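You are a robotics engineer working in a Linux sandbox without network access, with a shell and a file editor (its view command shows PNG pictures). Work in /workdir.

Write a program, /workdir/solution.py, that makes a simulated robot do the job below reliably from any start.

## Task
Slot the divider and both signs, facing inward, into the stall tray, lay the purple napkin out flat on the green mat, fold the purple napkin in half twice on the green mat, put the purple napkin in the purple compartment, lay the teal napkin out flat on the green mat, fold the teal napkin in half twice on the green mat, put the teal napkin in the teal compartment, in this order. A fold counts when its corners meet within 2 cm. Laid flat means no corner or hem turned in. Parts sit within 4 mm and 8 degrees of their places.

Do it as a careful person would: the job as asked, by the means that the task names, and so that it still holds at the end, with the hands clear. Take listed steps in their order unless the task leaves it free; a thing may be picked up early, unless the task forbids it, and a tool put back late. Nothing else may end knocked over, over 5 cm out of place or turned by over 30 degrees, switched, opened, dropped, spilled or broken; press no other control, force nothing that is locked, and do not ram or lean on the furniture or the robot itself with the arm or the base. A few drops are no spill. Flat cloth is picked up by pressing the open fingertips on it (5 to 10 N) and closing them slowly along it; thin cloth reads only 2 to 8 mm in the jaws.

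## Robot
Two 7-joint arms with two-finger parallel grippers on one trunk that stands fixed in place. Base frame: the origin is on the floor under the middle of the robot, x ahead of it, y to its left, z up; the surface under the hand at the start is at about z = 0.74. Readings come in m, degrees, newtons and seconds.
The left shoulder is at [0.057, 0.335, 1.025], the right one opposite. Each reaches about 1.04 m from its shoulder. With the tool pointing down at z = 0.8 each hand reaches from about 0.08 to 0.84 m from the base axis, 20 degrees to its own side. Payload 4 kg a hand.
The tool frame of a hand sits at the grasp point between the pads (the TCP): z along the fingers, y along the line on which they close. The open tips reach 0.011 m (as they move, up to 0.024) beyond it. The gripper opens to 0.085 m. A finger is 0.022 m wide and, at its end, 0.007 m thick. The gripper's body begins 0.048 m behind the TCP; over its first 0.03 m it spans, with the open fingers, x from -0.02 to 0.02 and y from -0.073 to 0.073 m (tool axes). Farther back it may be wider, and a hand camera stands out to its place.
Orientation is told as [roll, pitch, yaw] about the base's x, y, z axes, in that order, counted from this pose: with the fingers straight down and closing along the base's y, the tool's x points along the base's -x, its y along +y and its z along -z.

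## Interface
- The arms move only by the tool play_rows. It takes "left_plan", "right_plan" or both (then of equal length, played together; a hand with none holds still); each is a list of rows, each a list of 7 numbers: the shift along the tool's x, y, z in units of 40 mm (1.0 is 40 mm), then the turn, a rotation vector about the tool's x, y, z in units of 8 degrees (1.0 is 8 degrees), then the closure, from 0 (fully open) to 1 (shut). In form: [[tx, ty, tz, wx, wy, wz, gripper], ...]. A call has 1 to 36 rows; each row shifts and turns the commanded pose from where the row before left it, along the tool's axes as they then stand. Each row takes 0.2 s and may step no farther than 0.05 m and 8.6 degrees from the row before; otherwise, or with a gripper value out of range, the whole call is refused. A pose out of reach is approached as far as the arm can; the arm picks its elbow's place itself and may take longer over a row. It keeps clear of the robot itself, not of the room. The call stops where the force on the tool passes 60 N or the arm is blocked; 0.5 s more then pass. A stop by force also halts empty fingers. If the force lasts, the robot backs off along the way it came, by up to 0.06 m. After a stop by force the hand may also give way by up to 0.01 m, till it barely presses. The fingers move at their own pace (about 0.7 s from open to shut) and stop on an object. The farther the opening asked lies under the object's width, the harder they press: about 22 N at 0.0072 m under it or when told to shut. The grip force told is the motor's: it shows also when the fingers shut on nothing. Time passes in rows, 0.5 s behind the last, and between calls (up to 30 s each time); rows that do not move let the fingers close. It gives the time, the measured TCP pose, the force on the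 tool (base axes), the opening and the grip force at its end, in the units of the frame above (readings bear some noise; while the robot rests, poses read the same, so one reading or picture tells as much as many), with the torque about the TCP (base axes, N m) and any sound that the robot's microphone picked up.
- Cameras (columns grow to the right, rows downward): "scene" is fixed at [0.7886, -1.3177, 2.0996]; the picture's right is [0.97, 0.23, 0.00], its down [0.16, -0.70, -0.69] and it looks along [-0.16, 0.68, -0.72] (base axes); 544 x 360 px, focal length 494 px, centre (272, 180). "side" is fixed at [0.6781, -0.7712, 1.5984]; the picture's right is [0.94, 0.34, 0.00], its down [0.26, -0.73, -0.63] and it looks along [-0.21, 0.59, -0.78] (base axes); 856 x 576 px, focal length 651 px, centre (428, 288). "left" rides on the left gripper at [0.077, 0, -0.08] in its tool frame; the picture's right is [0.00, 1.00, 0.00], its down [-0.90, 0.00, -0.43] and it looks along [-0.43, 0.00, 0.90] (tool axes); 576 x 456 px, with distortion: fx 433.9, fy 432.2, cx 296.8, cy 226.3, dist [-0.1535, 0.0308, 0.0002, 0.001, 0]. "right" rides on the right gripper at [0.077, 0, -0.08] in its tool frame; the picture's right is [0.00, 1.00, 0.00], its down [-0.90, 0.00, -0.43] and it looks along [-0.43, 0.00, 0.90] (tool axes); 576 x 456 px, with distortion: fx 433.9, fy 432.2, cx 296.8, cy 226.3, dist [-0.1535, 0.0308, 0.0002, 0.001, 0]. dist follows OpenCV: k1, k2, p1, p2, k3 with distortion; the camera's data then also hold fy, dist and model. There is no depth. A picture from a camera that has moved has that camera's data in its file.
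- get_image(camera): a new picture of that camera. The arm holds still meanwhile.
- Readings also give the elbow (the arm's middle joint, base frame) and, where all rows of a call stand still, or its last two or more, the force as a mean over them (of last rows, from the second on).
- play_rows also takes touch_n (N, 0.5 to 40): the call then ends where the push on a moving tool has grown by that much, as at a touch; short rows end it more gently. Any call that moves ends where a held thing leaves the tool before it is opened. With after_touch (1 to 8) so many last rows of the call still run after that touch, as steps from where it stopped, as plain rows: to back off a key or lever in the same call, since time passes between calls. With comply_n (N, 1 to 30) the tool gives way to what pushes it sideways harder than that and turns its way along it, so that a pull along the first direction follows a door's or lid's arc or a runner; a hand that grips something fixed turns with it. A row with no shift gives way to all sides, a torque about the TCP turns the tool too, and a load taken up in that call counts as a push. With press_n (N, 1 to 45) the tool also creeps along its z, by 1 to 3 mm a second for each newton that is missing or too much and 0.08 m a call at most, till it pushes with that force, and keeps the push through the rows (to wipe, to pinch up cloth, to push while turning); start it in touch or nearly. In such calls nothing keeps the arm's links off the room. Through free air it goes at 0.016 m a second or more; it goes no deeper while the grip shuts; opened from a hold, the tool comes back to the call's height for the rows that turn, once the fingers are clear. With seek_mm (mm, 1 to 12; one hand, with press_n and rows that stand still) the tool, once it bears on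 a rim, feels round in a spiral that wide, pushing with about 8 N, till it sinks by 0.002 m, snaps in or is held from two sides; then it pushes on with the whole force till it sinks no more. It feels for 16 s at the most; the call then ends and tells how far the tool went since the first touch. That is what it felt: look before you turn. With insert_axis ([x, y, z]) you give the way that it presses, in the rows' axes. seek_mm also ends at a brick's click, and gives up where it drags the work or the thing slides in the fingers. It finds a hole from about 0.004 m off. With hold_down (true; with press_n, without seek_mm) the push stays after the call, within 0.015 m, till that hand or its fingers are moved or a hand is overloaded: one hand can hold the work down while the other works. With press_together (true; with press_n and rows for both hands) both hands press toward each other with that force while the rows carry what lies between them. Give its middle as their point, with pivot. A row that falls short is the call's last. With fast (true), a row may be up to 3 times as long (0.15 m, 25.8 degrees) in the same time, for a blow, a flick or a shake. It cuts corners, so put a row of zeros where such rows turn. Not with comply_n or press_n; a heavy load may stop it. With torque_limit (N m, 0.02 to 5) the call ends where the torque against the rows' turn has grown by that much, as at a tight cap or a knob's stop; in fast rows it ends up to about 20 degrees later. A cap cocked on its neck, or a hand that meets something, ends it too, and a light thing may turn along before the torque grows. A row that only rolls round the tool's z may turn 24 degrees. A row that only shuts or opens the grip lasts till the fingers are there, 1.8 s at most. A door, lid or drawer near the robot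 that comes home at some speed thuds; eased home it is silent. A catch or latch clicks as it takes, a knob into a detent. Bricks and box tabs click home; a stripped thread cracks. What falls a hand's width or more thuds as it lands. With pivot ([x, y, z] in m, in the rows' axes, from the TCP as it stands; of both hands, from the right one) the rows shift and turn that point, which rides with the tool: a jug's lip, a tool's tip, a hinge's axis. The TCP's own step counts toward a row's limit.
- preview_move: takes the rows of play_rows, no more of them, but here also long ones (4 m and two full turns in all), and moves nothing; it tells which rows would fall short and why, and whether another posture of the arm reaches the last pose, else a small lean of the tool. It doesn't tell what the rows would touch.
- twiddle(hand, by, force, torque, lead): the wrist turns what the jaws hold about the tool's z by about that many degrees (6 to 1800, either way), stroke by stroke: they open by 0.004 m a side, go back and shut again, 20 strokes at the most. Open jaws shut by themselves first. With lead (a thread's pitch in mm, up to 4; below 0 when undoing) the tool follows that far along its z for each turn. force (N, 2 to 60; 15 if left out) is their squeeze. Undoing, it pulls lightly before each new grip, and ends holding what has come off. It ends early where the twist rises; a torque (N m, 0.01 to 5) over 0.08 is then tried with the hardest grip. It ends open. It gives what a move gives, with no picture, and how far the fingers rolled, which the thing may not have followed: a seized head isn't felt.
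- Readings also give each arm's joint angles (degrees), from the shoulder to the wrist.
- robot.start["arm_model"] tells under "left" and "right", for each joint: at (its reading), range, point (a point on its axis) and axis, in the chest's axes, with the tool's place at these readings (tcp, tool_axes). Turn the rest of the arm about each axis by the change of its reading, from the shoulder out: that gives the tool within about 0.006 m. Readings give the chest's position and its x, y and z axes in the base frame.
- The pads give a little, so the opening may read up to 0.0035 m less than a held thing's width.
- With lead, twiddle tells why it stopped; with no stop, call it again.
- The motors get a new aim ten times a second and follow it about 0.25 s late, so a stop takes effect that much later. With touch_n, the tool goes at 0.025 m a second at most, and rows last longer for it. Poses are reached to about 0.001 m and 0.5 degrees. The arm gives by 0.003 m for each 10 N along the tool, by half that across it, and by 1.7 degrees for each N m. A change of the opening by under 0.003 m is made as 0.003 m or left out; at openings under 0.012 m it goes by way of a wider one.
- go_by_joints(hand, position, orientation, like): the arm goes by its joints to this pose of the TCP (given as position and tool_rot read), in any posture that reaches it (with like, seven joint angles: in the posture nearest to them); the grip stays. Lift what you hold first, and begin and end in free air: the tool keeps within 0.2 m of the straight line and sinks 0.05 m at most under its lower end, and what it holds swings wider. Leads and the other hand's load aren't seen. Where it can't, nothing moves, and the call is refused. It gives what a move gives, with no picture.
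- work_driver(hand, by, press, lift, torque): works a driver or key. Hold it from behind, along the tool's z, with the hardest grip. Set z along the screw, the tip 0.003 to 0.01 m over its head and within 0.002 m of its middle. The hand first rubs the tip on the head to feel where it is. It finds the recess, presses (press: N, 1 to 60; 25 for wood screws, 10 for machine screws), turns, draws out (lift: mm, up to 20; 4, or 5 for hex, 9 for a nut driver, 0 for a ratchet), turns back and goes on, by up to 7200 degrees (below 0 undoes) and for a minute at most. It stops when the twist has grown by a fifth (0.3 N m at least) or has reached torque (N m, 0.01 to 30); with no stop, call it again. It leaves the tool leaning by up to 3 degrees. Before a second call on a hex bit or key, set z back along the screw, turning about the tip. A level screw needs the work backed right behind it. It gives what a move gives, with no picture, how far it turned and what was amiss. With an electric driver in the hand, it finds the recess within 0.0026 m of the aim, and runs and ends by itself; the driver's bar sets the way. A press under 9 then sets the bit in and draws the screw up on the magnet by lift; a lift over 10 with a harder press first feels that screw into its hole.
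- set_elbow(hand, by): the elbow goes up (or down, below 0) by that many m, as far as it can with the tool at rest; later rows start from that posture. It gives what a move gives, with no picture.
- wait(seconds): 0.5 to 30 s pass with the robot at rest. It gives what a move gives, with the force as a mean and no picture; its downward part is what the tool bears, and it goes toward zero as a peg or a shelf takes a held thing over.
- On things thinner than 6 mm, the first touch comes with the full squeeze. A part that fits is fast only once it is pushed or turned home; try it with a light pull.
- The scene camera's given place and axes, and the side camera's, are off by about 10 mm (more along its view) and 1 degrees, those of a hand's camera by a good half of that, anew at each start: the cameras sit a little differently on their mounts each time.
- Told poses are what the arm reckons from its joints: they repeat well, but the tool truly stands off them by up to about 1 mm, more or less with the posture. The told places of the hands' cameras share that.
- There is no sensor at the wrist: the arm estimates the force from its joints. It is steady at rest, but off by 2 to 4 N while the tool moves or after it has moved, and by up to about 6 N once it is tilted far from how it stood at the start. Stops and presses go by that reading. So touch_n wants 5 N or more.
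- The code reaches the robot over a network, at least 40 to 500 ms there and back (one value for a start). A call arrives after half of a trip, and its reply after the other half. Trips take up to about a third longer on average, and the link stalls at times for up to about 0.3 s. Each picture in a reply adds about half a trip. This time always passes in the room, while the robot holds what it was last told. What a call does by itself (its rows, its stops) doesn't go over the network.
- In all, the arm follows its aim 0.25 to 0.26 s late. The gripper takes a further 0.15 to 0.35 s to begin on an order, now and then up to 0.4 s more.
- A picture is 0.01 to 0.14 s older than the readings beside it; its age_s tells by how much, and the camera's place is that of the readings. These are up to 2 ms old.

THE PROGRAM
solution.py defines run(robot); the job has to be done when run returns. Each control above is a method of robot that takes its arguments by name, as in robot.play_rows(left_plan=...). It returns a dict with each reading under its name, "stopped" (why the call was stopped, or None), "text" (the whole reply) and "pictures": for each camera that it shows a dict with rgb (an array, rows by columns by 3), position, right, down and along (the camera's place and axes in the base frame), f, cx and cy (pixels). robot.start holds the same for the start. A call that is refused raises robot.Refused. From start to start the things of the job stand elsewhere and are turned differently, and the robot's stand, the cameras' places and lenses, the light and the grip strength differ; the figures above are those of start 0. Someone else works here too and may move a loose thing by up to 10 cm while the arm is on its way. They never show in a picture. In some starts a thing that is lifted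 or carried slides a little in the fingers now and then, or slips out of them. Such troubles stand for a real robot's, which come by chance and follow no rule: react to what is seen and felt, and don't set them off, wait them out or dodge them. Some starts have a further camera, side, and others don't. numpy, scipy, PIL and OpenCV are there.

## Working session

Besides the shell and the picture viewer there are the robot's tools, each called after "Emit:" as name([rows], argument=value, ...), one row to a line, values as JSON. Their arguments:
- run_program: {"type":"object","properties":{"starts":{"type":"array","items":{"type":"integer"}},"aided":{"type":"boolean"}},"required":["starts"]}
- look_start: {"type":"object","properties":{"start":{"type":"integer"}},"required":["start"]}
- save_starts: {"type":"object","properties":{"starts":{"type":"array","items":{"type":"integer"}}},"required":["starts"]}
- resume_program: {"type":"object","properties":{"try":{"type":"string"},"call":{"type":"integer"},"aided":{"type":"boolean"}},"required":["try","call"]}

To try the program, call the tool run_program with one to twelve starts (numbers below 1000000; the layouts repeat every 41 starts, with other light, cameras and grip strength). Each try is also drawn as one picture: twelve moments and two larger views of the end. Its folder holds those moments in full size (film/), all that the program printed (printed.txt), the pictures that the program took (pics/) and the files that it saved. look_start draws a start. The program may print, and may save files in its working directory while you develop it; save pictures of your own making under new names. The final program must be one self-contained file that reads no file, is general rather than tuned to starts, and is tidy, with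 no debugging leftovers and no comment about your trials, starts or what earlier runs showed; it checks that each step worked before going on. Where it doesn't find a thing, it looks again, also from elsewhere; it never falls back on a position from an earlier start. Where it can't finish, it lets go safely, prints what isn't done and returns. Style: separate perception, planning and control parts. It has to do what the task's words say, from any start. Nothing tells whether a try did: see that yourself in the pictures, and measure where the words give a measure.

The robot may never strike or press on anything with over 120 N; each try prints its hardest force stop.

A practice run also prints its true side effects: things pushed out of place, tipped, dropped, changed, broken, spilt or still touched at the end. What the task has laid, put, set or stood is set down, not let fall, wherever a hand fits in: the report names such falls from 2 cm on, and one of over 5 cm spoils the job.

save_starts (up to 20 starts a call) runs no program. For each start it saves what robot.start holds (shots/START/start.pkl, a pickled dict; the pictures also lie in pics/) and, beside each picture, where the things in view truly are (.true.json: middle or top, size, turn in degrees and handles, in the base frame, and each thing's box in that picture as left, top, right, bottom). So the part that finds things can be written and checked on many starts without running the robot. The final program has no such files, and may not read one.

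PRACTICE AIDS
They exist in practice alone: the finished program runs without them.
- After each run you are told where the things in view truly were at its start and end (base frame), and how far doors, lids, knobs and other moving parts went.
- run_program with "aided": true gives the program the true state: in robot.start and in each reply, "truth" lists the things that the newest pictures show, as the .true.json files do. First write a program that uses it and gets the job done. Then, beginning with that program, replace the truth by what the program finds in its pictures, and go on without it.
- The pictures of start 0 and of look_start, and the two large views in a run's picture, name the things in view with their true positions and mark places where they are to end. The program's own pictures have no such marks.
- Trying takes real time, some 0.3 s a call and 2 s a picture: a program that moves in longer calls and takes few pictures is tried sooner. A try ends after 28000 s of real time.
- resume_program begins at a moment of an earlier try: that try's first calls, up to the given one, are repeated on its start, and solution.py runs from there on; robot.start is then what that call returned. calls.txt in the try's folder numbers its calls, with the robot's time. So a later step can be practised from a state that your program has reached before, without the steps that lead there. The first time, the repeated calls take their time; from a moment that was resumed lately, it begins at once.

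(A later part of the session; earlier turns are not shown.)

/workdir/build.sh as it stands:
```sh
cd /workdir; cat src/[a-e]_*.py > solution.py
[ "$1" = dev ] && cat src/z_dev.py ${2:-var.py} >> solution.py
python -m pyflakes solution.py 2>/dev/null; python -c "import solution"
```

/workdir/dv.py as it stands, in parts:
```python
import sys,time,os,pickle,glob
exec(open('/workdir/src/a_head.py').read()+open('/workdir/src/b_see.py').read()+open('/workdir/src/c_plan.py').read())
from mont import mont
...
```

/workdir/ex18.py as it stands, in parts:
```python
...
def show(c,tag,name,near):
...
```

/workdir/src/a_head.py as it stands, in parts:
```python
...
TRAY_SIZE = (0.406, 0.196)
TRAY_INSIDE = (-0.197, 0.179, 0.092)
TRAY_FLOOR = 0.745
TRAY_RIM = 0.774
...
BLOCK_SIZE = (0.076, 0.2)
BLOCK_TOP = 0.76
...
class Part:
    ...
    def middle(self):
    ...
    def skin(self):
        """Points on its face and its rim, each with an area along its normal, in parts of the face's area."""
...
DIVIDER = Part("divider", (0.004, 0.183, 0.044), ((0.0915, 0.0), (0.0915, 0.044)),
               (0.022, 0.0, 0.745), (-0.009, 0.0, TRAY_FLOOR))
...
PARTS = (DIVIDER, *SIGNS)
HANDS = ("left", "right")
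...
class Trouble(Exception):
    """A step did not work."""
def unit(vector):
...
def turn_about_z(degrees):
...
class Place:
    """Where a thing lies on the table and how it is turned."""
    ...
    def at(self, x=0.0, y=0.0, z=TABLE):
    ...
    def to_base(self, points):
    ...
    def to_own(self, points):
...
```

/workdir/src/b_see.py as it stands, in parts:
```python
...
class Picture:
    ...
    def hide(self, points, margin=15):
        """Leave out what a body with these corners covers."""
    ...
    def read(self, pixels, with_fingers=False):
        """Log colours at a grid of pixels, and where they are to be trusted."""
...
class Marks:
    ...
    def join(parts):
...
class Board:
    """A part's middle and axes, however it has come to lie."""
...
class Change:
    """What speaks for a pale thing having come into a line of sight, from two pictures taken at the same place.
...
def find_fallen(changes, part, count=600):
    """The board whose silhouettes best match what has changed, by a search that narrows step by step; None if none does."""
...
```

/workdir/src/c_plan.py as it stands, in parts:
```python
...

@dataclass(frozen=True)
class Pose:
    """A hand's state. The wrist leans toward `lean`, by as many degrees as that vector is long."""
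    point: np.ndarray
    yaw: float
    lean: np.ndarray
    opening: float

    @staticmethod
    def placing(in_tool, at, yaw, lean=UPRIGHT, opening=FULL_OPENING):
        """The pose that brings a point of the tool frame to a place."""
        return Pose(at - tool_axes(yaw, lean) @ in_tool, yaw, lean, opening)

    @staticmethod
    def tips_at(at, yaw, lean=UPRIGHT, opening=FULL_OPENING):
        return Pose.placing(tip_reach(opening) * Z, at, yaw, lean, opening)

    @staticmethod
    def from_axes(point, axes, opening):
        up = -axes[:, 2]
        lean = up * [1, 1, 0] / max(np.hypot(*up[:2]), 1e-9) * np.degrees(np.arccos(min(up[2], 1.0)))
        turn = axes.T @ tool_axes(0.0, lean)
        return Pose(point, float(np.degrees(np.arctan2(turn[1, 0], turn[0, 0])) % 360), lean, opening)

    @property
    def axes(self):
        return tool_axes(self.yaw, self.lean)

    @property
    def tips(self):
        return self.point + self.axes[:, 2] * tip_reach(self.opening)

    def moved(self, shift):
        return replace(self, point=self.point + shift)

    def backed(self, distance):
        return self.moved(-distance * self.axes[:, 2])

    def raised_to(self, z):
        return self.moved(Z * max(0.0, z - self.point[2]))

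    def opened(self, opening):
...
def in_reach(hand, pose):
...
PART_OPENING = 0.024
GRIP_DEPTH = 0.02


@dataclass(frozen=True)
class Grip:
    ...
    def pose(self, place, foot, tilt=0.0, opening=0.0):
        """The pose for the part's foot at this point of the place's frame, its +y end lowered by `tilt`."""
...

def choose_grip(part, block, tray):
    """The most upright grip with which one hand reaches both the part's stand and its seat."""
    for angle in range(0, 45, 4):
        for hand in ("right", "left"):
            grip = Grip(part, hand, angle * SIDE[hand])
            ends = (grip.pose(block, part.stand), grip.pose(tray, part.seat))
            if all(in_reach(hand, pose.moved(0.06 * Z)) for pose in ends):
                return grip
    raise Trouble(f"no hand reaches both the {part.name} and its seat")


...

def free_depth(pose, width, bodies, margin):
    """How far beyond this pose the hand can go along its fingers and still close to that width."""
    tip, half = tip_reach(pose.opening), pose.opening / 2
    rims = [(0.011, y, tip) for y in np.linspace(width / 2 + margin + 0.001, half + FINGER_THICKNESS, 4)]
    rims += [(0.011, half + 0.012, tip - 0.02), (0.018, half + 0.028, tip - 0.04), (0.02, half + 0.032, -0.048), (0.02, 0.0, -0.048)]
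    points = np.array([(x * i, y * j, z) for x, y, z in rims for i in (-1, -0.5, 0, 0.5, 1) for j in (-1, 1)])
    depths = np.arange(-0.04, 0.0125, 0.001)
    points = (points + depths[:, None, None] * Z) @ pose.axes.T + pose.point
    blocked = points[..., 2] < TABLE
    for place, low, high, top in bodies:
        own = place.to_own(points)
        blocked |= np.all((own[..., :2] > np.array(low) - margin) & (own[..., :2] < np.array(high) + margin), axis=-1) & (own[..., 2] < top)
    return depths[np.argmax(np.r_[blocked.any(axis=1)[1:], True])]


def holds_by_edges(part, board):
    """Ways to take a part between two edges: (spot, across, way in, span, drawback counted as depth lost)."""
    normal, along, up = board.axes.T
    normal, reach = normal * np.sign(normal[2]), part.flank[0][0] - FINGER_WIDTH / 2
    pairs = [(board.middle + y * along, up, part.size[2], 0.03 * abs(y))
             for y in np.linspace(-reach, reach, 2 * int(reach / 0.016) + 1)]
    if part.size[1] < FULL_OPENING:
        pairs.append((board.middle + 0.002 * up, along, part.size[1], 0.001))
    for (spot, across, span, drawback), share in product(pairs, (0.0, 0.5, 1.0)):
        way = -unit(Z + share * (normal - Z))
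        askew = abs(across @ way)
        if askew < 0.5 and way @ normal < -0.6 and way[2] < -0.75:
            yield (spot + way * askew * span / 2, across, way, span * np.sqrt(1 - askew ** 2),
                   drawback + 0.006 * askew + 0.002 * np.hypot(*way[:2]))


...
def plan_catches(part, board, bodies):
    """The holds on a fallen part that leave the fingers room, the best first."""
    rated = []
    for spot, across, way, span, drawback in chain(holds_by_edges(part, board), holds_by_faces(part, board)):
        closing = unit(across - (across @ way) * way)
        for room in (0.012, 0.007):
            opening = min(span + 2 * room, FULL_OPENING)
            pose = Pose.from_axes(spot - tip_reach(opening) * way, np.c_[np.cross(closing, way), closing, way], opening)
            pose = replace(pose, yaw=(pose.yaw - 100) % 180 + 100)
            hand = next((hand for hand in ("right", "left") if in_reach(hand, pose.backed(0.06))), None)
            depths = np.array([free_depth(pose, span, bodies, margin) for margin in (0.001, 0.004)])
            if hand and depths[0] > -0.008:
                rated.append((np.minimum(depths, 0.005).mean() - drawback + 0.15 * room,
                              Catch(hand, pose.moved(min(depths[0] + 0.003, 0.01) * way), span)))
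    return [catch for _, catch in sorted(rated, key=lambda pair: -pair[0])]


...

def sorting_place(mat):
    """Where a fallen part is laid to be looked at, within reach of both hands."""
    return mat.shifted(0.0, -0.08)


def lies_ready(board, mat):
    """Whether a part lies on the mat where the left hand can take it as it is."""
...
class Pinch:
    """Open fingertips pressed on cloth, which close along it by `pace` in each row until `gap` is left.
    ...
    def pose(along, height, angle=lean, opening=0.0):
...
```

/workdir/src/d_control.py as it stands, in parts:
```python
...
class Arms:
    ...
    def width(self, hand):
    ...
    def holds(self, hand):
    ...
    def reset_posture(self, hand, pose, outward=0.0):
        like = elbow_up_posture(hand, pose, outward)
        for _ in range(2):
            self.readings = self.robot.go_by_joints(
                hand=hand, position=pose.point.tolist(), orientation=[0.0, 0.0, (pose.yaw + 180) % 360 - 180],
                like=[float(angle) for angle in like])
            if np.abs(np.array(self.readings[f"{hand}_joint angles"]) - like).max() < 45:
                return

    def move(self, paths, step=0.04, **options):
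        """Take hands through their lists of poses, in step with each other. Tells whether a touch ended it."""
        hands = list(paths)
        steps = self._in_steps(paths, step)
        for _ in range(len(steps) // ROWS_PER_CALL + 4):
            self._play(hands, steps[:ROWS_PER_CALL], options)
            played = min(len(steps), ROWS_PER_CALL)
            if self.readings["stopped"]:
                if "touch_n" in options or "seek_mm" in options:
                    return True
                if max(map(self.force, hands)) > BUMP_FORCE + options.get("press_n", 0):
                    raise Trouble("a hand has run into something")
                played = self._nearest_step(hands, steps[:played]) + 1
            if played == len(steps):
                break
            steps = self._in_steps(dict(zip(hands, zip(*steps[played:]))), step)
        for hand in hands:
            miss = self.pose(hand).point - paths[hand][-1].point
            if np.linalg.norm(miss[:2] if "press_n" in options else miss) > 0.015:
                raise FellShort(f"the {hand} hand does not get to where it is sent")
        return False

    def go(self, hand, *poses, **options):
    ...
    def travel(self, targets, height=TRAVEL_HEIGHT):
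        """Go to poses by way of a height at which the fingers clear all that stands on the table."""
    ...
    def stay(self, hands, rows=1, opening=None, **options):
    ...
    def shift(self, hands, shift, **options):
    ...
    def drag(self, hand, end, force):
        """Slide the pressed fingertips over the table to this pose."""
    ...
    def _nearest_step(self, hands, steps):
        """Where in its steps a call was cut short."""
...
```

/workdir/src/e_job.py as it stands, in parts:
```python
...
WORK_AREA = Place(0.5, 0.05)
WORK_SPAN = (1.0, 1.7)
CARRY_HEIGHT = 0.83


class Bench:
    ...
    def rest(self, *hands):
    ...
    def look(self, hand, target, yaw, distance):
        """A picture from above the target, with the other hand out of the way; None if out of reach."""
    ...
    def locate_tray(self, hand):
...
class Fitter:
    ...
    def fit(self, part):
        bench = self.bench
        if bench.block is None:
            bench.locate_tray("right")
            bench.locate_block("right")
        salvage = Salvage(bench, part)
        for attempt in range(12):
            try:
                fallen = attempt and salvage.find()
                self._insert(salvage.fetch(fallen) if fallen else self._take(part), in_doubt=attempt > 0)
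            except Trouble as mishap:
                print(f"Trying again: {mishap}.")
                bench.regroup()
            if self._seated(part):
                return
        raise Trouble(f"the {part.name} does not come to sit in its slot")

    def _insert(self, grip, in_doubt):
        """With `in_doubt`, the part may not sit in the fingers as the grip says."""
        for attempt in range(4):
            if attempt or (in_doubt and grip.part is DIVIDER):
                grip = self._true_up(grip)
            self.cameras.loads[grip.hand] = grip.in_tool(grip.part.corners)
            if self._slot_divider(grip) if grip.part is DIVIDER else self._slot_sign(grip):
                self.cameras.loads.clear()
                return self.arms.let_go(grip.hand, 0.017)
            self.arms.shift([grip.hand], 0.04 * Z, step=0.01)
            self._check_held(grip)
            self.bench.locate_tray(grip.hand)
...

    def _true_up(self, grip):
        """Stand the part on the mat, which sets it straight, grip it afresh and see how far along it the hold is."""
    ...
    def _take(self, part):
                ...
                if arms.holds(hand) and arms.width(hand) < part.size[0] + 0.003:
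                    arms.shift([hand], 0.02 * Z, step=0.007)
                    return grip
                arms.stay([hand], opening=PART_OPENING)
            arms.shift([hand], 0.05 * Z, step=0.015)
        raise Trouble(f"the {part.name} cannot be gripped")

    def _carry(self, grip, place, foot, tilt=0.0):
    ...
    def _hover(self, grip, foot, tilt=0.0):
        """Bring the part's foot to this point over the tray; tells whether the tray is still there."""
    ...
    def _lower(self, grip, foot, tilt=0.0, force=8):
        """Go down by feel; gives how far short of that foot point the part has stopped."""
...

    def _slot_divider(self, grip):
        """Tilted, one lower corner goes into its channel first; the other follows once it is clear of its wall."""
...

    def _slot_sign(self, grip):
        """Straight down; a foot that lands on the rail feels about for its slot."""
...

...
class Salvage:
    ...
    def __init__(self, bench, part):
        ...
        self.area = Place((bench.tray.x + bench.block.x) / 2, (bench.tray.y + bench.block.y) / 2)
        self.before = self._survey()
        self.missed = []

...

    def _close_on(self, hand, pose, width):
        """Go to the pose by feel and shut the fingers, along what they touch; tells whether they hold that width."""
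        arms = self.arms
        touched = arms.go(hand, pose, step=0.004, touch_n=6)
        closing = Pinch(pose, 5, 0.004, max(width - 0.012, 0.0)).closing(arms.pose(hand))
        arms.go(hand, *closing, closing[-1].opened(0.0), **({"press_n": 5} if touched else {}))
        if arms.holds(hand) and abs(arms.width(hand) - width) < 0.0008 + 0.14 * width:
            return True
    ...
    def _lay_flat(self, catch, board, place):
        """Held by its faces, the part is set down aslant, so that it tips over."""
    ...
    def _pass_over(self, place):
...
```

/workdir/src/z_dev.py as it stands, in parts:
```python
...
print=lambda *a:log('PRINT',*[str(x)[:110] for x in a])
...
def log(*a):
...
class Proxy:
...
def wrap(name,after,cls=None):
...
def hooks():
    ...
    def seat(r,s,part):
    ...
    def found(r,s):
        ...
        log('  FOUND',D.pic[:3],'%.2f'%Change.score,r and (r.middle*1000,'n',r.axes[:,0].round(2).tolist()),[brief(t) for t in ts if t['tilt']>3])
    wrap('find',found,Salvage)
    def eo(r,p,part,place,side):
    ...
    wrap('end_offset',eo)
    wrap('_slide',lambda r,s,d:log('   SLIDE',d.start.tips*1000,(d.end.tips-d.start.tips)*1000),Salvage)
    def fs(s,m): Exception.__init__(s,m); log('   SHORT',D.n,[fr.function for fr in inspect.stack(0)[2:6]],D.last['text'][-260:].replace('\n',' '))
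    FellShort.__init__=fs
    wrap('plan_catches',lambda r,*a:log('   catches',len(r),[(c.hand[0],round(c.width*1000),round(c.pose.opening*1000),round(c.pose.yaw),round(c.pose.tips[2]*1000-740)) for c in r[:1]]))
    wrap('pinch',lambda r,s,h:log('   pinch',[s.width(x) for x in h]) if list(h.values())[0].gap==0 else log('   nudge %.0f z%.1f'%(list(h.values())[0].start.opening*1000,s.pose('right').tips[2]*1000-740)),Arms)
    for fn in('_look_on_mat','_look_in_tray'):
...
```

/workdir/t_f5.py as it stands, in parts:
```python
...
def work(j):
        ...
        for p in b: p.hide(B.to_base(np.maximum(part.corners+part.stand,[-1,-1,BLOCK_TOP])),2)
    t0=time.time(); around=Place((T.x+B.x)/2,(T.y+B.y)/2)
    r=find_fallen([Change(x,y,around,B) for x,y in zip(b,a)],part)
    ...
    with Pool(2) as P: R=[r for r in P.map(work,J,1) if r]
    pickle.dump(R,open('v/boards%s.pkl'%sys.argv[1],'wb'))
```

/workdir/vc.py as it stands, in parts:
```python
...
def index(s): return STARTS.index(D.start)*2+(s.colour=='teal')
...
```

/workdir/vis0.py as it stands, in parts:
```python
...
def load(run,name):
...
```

View /workdir/v/a.png

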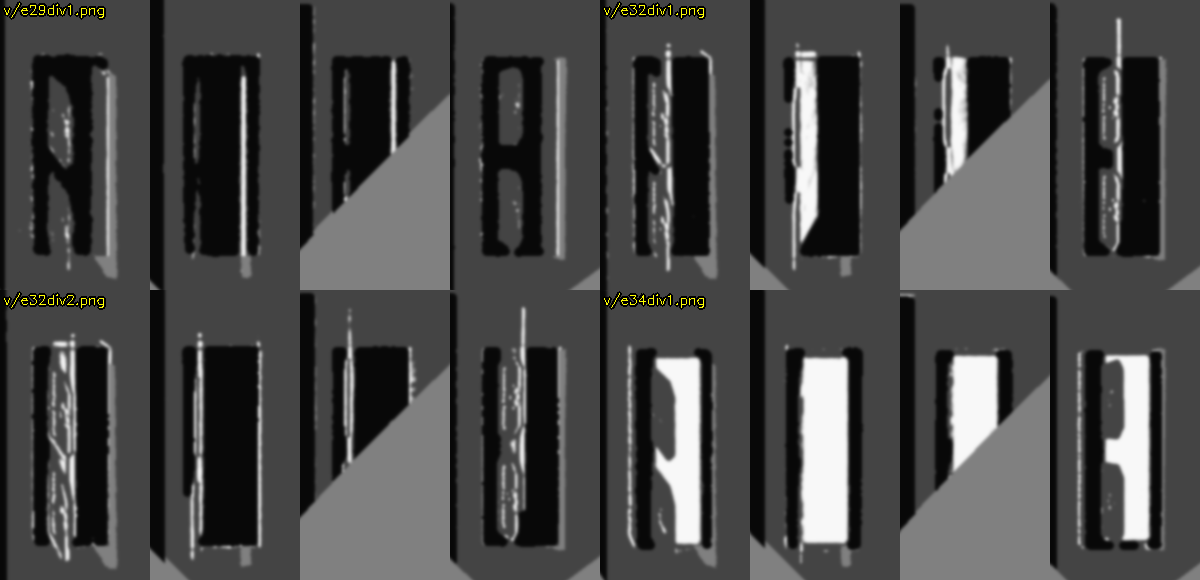

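```bash
cd /workdir && python - <<'E'
def sub(f,a,b):
    s=open(f).read(); assert s.count(a)==1,(f,a,s.count(a)); open(f,'w').write(s.replace(a,b))
def between(f,a,b,new):
    s=open(f).read(); i=s.index(a); j=s.index(b,i); open(f,'w').write(s[:i]+new+s[j:])
f='src/c_plan.py'
between(f,'@dataclass(frozen=True)\nclass Catch:','def free_depth(','''@dataclass(frozen=True)
class Catch:
    """A hold on a fallen part: the open hand as deep as it is to go, and the width that it is to close on."""
    hand: str
    pose: Pose
    width: float

    def is_like(self, other):
        return np.linalg.norm(self.pose.tips - other.pose.tips) < 0.02 and abs(self.pose.yaw - other.pose.yaw) < 30


@dataclass(frozen=True)
class Shove:
    """A straight stroke of the shut fingertips, either pressed on a fallen part or passing at a set height."""
    hand: str
    start: Pose
    end: Pose
    pressed: bool

    @staticmethod
    def between(start, end, pressed):
        """None where no hand reaches."""
        poses = [Pose.tips_at(spot, 180.0, opening=0.0) for spot in (start, end)]
        hand = next((hand for hand in ("right", "left") if all(in_reach(hand, pose) for pose in poses)), None)
        return hand and Shove(hand, *poses, pressed)


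@dataclass(frozen=True)
class Body:
    """A box that stands on the table: the least and the greatest (x, y) in a place's frame, and its top."""
    place: Place
    low: tuple
    high: tuple
    top: float

    def gap(self, points):
        """How far beside it the points lie; 0 for those over or in it."""
        own = self.place.to_own(points)[..., :2]
        return np.linalg.norm(own - np.clip(own, self.low, self.high), axis=-1)


def known_bodies(tray, block, parts):
    """The tray's floor and walls, the block, and the upright parts, each given as a place and its corners there."""
    (near, far, side), outer, half = TRAY_INSIDE, np.array(TRAY_SIZE) / 2, np.array(BLOCK_SIZE) / 2
    walls = ((-outer, (near, outer[1])), ((far, -outer[1]), outer), (-outer, (outer[0], -side)), ((-outer[0], side), outer))
    return ([Body(tray, -outer, outer, TRAY_FLOOR), Body(block, -half, half, BLOCK_TOP)]
            + [Body(tray, low, high, TRAY_RIM) for low, high in walls]
            + [Body(place, corners[0, :2], corners[-1, :2], corners[-1, 2]) for place, corners in parts])


def is_in_stand(board, part, block):
    x, y, _ = block.to_own(board.middle) - part.stand
    return abs(x) < 0.006 and abs(y) < 0.015 and abs(board.axes[:, 0] @ block.axes[:, 0]) > 0.95


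''')
sub(f,'''    for place, low, high, top in bodies:
        own = place.to_own(points)
        blocked |= np.all((own[..., :2] > np.array(low) - margin) & (own[..., :2] < np.array(high) + margin), axis=-1) & (own[..., 2] < top)
''','''    for body in bodies:
        blocked |= (body.gap(points) < margin) & (points[..., 2] < body.top)
''')
sub(f,'pairs.append((board.middle + 0.002 * up, along, part.size[1], 0.001))','pairs.append((board.middle + 0.002 * up, along, part.size[1], -0.002))')
sub(f,'"""The holds on a fallen part that leave the fingers room, the best first."""','"""Unlike holds on a fallen part that leave the fingers room, the best first."""')
between(f,'    return [catch for _, catch in sorted(rated','def sorting_place(','''    catches = []
    for _, catch in sorted(rated, key=lambda pair: -pair[0]):
        if not any(map(catch.is_like, catches)):
            catches.append(catch)
    return catches


def plan_slide(part, board, bodies, goal):
    """The stroke that best takes a part into the open and toward the goal; None if none gains anything."""
    face = board.middle + 0.8 * part.skin()[0] @ board.axes.T
    level = min(board.middle[2] + 0.001, BLOCK_TOP - 0.001)
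    bodies = [body for body in bodies if body.top > max(level, TRAY_FLOOR)]
    lengths, best = np.arange(0.0, 0.3, 0.004), (-0.01, None)
    ways = [goal.axes @ turn_about_z(angle)[:, 0] for angle in range(0, 360, 15)]
    for way in ways + [unit((goal.at() - board.middle) * [1, 1, 0])]:
        shifts = lengths[:, None] * way
        room = np.array([body.gap(board.middle + shifts) for body in bodies])
        clear = np.array([body.gap(face + shifts[:, None]).min(axis=1) > 0 for body in bodies])
        stopped = (room < np.minimum(room[:, :1], 0.026) - 0.002) | (clear[:, :1] & ~clear)
        cost = (np.maximum(0.06 - room, 0).sum(axis=0) + 0.03 * lengths
                + 0.3 * np.linalg.norm((board.middle + shifts - goal.at())[:, :2], axis=1))
        end = np.argmin(np.where(np.cumsum(stopped.any(axis=0)), np.inf, cost))
        slide = Shove.between(board.middle, board.middle + shifts[end], pressed=True)
        if slide and cost[end] - cost[0] < best[0]:
            best = (cost[end] - cost[0], slide)
    return best[1]


def plan_rakes(part, board, bodies):
    """Two strokes down a leaning part's slope: one takes it off what it overhangs, one lets its foot slip away."""
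    normal = board.axes[:, 0] * np.sign(board.axes[2, 0])
    if normal[2] > 0.98:
        return []
    way, outline = unit(normal * [1, 1, 0]), board.middle + part.outline @ board.axes.T
    peak = outline[outline[:, 2] > outline[:, 2].max() - 0.004].mean(axis=0)
    line = np.linspace(peak - 0.02 * way, peak + 0.035 * way, 12)
    line[:, 2] = max([peak[2] - 0.015] + [body.top + 0.002 for body in bodies if body.gap(line).min() < 0.014])
    press = peak + 0.4 * (board.middle - peak)
    return [line[0, 2] < peak[2] and Shove.between(line[0], line[-1], pressed=False),
            normal[2] > 0.5 and Shove.between(press, press + 0.04 * way, pressed=True)]


def plan_remedies(part, board, bodies, goal):
    """What can be done about a fallen part, in the order in which it is to be tried."""
    catches, slide = plan_catches(part, board, bodies), plan_slide(part, board, bodies, goal)
    if board.middle[2] < TRAY_FLOOR + 0.005:
        return list(filter(None, [slide, *catches[:3]]))
    slide = abs(board.axes[2, 0]) > 0.6 and slide
    return list(filter(None, [*catches[:1], *plan_rakes(part, board, bodies), slide, *catches[1:3]]))


''')
sub(f,'''def choose_grip(''','''def way_round_signs(grip, block, tray):
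    """Where the divider's foot goes first, in the block's frame, so that it does not pass over the signs."""
    feet = [np.array([DIVIDER.stand[0], np.sign(block.to_own(tray.at())[1]) * y, CARRY_HEIGHT]) for y in (0.18, 0.12, 0.0)]
    return next((foot for foot in feet if in_reach(grip.hand, grip.pose(block, foot))), feet[-1])


def choose_grip(''')
sub(f,'GRIP_DEPTH = 0.02\n','GRIP_DEPTH = 0.02\nCARRY_HEIGHT = 0.83\n')

f='src/d_control.py'
sub(f,'played = self._nearest_step(hands, steps[:played]) + 1','played = min(self._nearest_step(hands, steps[:played]) + 1, len(steps) - 1)')
sub(f,'''        for _ in range(2):
            self.readings = self.robot.go_by_joints(
                hand=hand, position=pose.point.tolist(), orientation=[0.0, 0.0, (pose.yaw + 180) % 360 - 180],
                like=[float(angle) for angle in like])
''','''        for _ in range(2):
            try:
                self.readings = self.robot.go_by_joints(
                    hand=hand, position=pose.point.tolist(), orientation=[0.0, 0.0, (pose.yaw + 180) % 360 - 180],
                    like=[float(angle) for angle in like])
            except self.robot.Refused:
                self.travel({hand: pose})
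''')

f='src/e_job.py'
sub(f,'CARRY_HEIGHT = 0.83\n','')
sub(f,'for attempt in range(12):','for attempt in range(ATTEMPTS):')
sub(f,'WORK_SPAN = (1.0, 1.7)\n','WORK_SPAN = (1.0, 1.7)\nATTEMPTS = 16\n')
sub(f,'''                grip = self._true_up(grip)
''','''                grip, play = self._true_up(grip), 0.004
''')
sub(f,'''        for attempt in range(4):
            if attempt or (in''','''        play = 0.002
        for attempt in range(4):
            if attempt or (in''')
sub(f,'self._slot_divider(grip) if','self._slot_divider(grip, play) if')
between(f,'    def _slot_divider(','    def _slot_sign(','''    def _slot_divider(self, grip, play):
        """Tilted, one lower corner goes into its channel, `play` short of the wall, and up to it; then the other."""
        x, tilt, tray = DIVIDER.seat[0], 3.5, self.bench.tray
        if not self._hover(grip, (x, -play, TRAY_RIM + 0.025), tilt):
            return False
        short = self._lower(grip, (x, -play, TRAY_RIM - 0.002), tilt)
        if short > 0.002:
            grip = replace(grip, slid=short + 0.003)
        self.arms.go(grip.hand, *(grip.pose(tray, (x, y, TRAY_RIM - 0.002), tilt) for y in (-play, play)), step=0.004)
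        if self._lower(grip, (x, play, TRAY_RIM - 0.011), tilt, force=10) > 0.003:
            return False
        self.arms.go(grip.hand, grip.pose(tray, (x, play - 0.001, TRAY_RIM - 0.012)), step=0.004)
        return self._lower(grip, (x, play - 0.0015, TRAY_FLOOR - 0.005), force=12) < 0.012

''')
sub(f,'''                    arms.shift([hand], 0.02 * Z, step=0.007)
                    return grip
''','''                    arms.shift([hand], 0.02 * Z, step=0.007)
                    if part is DIVIDER:
                        self._carry(grip, bench.block, way_round_signs(grip, bench.block, bench.tray))
                    return grip
''')
between(f,'        self.before = self._survey()','    def _close_on(','''        self.before = self._survey((bench.block, part.corners + part.stand))
        self.board, self.tried = None, 0

    def _other_parts(self):
        bench = self.bench
        return ([(bench.tray, part.corners + part.seat) for part in bench.seated]
                + [(bench.block, part.corners + part.stand) for part in PARTS[PARTS.index(self.part) + 1:]])

    def _survey(self, *hidden):
        pictures = [self.bench.look("right", self.area.at(), yaw, 0.48) for yaw in (50.0, 135.0, 225.0, 310.0)]
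        for picture, (place, corners) in product(filter(None, pictures), hidden):
            picture.hide(place.to_base(np.maximum(corners, [-1.0, -1.0, BLOCK_TOP])), margin=2)
        return pictures

    def find(self):
        """Where the part lies; None if it is still in its stand or does not show."""
        block, pairs = self.bench.block, zip(self.before, self._survey(*self._other_parts()))
        board = find_fallen([Change(old, new, self.area, block) for old, new in pairs if old and new], self.part)
        return None if board is None or is_in_stand(board, self.part, block) else board

    def fetch(self, board):
        """Get the part on the mat, where it can be made out exactly; from there the left hand passes it to the right."""
        bench, place = self.bench, Place(*board.middle[:2])
        if not lies_ready(board, bench.mat):
            place, remedy = sorting_place(bench.mat), self._next_remedy(board)
            bench.rest(*(hand for hand in HANDS if hand != remedy.hand))
            if isinstance(remedy, Catch):
                self._catch(remedy)
                self._lay_flat(remedy, board, place)
            else:
                self._shove(remedy)
                if np.linalg.norm(remedy.end.tips - place.at()) > 0.04:
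                    raise Trouble(f"the fallen {self.part.name} has first had to be shifted")
        self.board = None
        bench.locate_tray("right")
        return self._pass_over(place)

    def _next_remedy(self, board):
        """The best one that has not been tried since the part came to lie there."""
        if self.board is None or np.linalg.norm(board.middle - self.board.middle) > 0.02:
            self.board, self.tried = board, 0
        bench = self.bench
        bodies = known_bodies(bench.tray, bench.block, self._other_parts())
        remedies = plan_remedies(self.part, board, bodies, sorting_place(bench.mat))
        if not remedies:
            raise Trouble(f"there is no room for the fingers at the fallen {self.part.name}")
        self.tried += 1
        return remedies[(self.tried - 1) % len(remedies)]

    def _catch(self, catch):
        self.arms.travel({catch.hand: catch.pose.backed(0.08)})
        self.arms.go(catch.hand, catch.pose.backed(0.045))
        if not self._close_on(catch.hand, catch.pose, catch.width):
            raise Trouble(f"the fingers have missed the fallen {self.part.name}")

    def _shove(self, shove):
        arms, hand = self.arms, shove.hand
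        arms.travel({hand: shove.start.backed(0.035)})
        arms.go(hand, shove.start.backed(-0.01 * shove.pressed), step=0.004, touch_n=7)
        if shove.pressed:
            arms.stay([hand], 5, press_n=6)
            arms.drag(hand, shove.end, 6)
        else:
            arms.go(hand, shove.end, step=0.004, touch_n=8)
        arms.shift([hand], 0.05 * Z)

''')
between(f,'        """Go to the pose by feel and shut','        if arms.holds(hand) and abs(','''        """Go to the pose by feel and shut the fingers, along what they touch; tells whether they hold that width."""
        arms = self.arms
        arms.go(hand, pose, step=0.004, touch_n=6)
        closing = Pinch(pose, 5, 0.004, max(width - 0.012, 0.0)).closing(arms.pose(hand))
        arms.go(hand, *closing, closing[-1].opened(0.0), press_n=5)
''')
f='src/z_dev.py'
between(f,"    wrap('_slide'","    def fs(","""    wrap('_next_remedy',lambda r,s,b:log('   remedy',s.tried,r.hand,*(('catch',round(r.width*1000),round(r.pose.opening*1000),round(r.pose.yaw),round(r.pose.tips[2]*1000-740)) if isinstance(r,Catch) else ('shove',r.pressed,r.start.tips*1000,(r.end.tips-r.start.tips)[:2]*1000))),Salvage)
""")
between(f,"    wrap('plan_catches'","    wrap('pinch'","")
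sub(f,"D.last['text'][-260:].replace('\\n',' '))","D.last['stopped'])")
sub(f,"    wrap('find',found,Salvage)","    wrap('find_fallen',lambda r,c,part:found(r,type('S',(),{'part':part})))")
sub('t_f5.py',"    t0=time.time();","""    for q in PARTS[PARTS.index(part)+1:]:
        for p in a: p.hide(B.to_base(np.maximum(q.corners+q.stand,[-1,-1,BLOCK_TOP])),2)
    t0=time.time();""")
E
./build.sh dev; sed -i 's/^    if n\[:2\] in.*//' t_f5.py; OMP_NUM_THREADS=1 OPENBLAS_NUM_THREADS=1 python t_f5.py 039 | sort | grep "^29\|^3[0-24]"
cat > t_rem.py <<'E'
from dv import *
for n,name,mid,axes,T,B in pickle.load(open('v/boards%s.pkl'%sys.argv[1],'rb')):
    part=[p for p in PARTS if p.name==name][0]; T,B=Place(*T),Place(*B); i=PARTS.index(part); b=Board(mid,axes); mat=Place(T.x-0.035,T.y+0.335)
    if is_in_stand(b,part,B): print(n,'stand'); continue
    t0=time.time(); R=plan_remedies(part,b,known_bodies(T,B,[(T,p.corners+p.seat) for p in PARTS[:i]]+[(B,p.corners+p.stand) for p in PARTS[i+1:]]),sorting_place(mat))
    print(n,'tray',(T.to_own(mid)*1000).round(),'blk',(B.to_own(mid)[:2]*1000).round(),'nz%.2f'%abs(axes[2,0]),' | '.join('C%d y%d z%d'%(r.width*1000,r.pose.yaw,r.pose.tips[2]*1000-740) if isinstance(r,Catch) else ('S' if r.pressed else 'R')+'(%d,%d)z%d'%(*((r.end.tips-r.start.tips)[:2]*1000),r.start.tips[2]*1000-740) for r in R),'%.1fs'%(time.time()-t0))
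E
python t_rem.py 039
```

```text
29 div1 None 0.000 None
29 fir1  0.17 [-1.9 -0.4  2.1] tilt 19 20 [757. 821.] [0.751, 0.822] 7s
29 sec1  0.79 [-1.4 -1.2  1.3] tilt 89 90 [762. 763.] [0.76, 0.762] 7s
30 div1  0.67 [-0.6  1.1 -0.8] tilt 97 90 [738. 744.] [0.74, 0.744] 8s
30 fir1  0.81 [-0.3  1.5  2.3] tilt 90 90 [741. 746.] [0.74, 0.742] 7s
30 sec1  0.12 None tilt 2 None [749. 810.] None 7s
31 div1  0.48 [ 1.4 -0.3  0.9] tilt 93 89 [746. 791.] [0.745, 0.792] 9s
31 fir1  0.13 None tilt 0 None [749. 809.] None 7s
31 sec1  0.82 [ 1.2 -2.3  1.6] tilt 88 90 [742. 744.] [0.74, 0.742] 8s
32 div1  0.11 [-0.9  9.2  2.8] tilt 22 21 [762. 805.] [0.76, 0.802] 9s
32 div2 None 0.004 ([0.619, -0.132, 0.782], 0)
32 fir1  0.53 None tilt 118 None [756. 792.] None 8s
32 sec1  0.04 None tilt 1 None [750. 811.] None 7s
34 div1  0.69 [0.4 1.5 0.5] tilt 86 90 [761. 764.] [0.76, 0.764] 9s
34 fir1  0.65 [0.7 2.2 0.6] tilt 52 54 [745. 782.] [0.744, 0.782] 8s
34 sec1  0.71 [0.3 1.4 1.5] tilt 91 90 [762. 763.] [0.76, 0.762] 7s
28 div1 tray [  5.  46. 769.] blk [-185. -241.] nz0.97 C43 y273 z19 | R(0,-54)z36 | S(0,-39)z41 | C43 y273 z11 | C44 y273 z28 0.4s
28 fir1 tray [233.  12. 746.] blk [  43. -251.] nz1.00 S(30,51)z6 | C71 y187 z-2 0.2s
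28 sec1 tray [192. 121. 775.] blk [  -8. -147.] nz0.05 C2 y266 z56 | R(-54,2)z58 | C2 y266 z54 | C2 y266 z41 0.4s
29 fir1 tray [171. 230. 788.] blk [-34. -45.] nz0.26 C2 y269 z60 | R(54,0)z66 | C2 y269 z63 | C2 y269 z57 0.4s
29 sec1 tray [220. 191. 762.] blk [ 18. -83.] nz1.00 C71 y179 z17 | S(-255,64)z22 | C60 y269 z18 0.2s
30 div1 tray [143. 209. 741.] blk [-62. -66.] nz0.99 S(-178,45)z1 | C43 y270 z-2 0.5s
30 fir1 tray [155. 135. 743.] blk [ -55. -138.] nz1.00 S(-189,119)z3 | C59 y270 z-2 0.2s
30 sec1 stand
31 div1 tray [  3.  52. 769.] blk [-202. -223.] nz0.97 C43 y266 z17 | R(7,-54)z36 | S(5,-39)z41 | S(-19,-19)z28 | C43 y266 z10 | C43 y266 z31 0.5s
31 fir1 stand
31 sec1 tray [153. 134. 743.] blk [ -52. -136.] nz1.00 S(-188,121)z2 | C71 y260 z-2 0.2s
32 div1 tray [189. 248. 784.] blk [-16. -27.] nz0.37 C4 y269 z48 | C4 y269 z48 | C4 y269 z46 0.5s
32 fir1 tray [202. 211. 775.] blk [-1. 32.] nz0.87 C70 y179 z17 | S(37,-13)z44 | S(0,128)z34 | C53 y275 z17 0.2s
32 sec1 stand
33 div1 tray [103. 171. 761.] blk [-102. -104.] nz0.98 C43 y100 z9 | R(2,54)z36 | S(1,39)z31 | S(-136,82)z20 | C43 y100 z3 | C43 y100 z15 0.5s
33 fir1 tray [227.  80. 758.] blk [  21. -193.] nz0.81 C71 y180 z6 | S(39,0)z28 | S(33,33)z17 0.2s
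33 sec1 tray [214. 125. 742.] blk [  12. -147.] nz1.00 S(50,-13)z2 | C60 y102 z-2 0.2s
34 div1 tray [207. 274. 762.] blk [ 2. -1.] nz1.00 S(96,-25)z22 0.4s
34 fir1 tray [163.  10. 764.] blk [  86. -260.] nz0.79 C72 y179 z16 | R(-54,-1)z36 | S(-39,0)z34 | S(-81,21)z23 0.2s
34 sec1 tray [105. 308. 762.] blk [15. 35.] nz1.00 C71 y177 z17 | S(-138,-52)z22 | C60 y267 z16 0.2s
35 div1 tray [128. 194. 742.] blk [-77. -81.] nz0.99 S(-161,60)z2 | C43 y267 z-2 | C43 y267 z1 | C43 y267 z-2 0.5s
35 fir1 tray [185. 147. 780.] blk [ -21. -125.] nz0.01 C2 y270 z61 | R(-54,0)z64 | C2 y270 z47 | C2 y270 z52 0.4s
35 sec1 tray [142.  61. 762.] blk [ -64. -212.] nz0.91 C60 y121 z26 | R(-1,-54)z36 | S(0,-39)z31 | S(-88,-23)z22 0.2s
36 div1 tray [143. 205. 741.] blk [-62. -70.] nz0.99 S(-177,49)z1 | C43 y270 z-2 | C43 y270 z-2 0.5s
36 fir1 tray [158. 146. 743.] blk [ -48. -127.] nz1.00 S(-191,108)z2 0.2s
36 sec1 tray [149. 141. 742.] blk [ -53. -132.] nz1.00 S(-183,113)z2 | C71 y269 z-2 0.2s
37 div1 tray [ 57. 113. 770.] blk [-148. -162.] nz0.95 C43 y273 z13 | R(9,54)z43 | S(6,39)z46 | S(-90,141)z30 | C43 y273 z33 | C43 y273 z3 0.5s
37 fir1 tray [236.  50. 744.] blk [  31. -223.] nz1.00 S(28,48)z3 | C71 y183 z-2 0.2s
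37 sec1 stand
38 div1 tray [122. 180. 760.] blk [-83. -95.] nz0.98 C43 y278 z9 | S(-155,73)z20 | C43 y278 z15 | C43 y278 z3 0.4s
38 fir1 tray [152. 180. 753.] blk [-54. -92.] nz0.92 C71 y180 z1 | R(-54,-1)z22 | S(-39,0)z20 | S(-185,74)z12 | C60 y270 z14 0.2s
38 sec1 tray [160. 136. 743.] blk [ -47. -138.] nz1.00 S(-197,121)z2 | C59 y270 z-2 0.2s
40 div1 tray [ 17.  67. 770.] blk [-188. -208.] nz0.97 C43 y268 z18 | R(13,-53)z38 | S(10,-38)z43 | S(-36,-36)z30 | C43 y268 z10 | C43 y268 z30 0.5s
40 fir1 tray [210. 219. 763.] blk [  6. -47.] nz1.00 C71 y180 z17 | S(-248,39)z22 | C59 y270 z17 0.2s
40 sec1 tray [162.  43. 764.] blk [ -44. -222.] nz0.80 R(-54,0)z36 | S(-39,0)z35 | S(-104,-27)z24 0.2s
```

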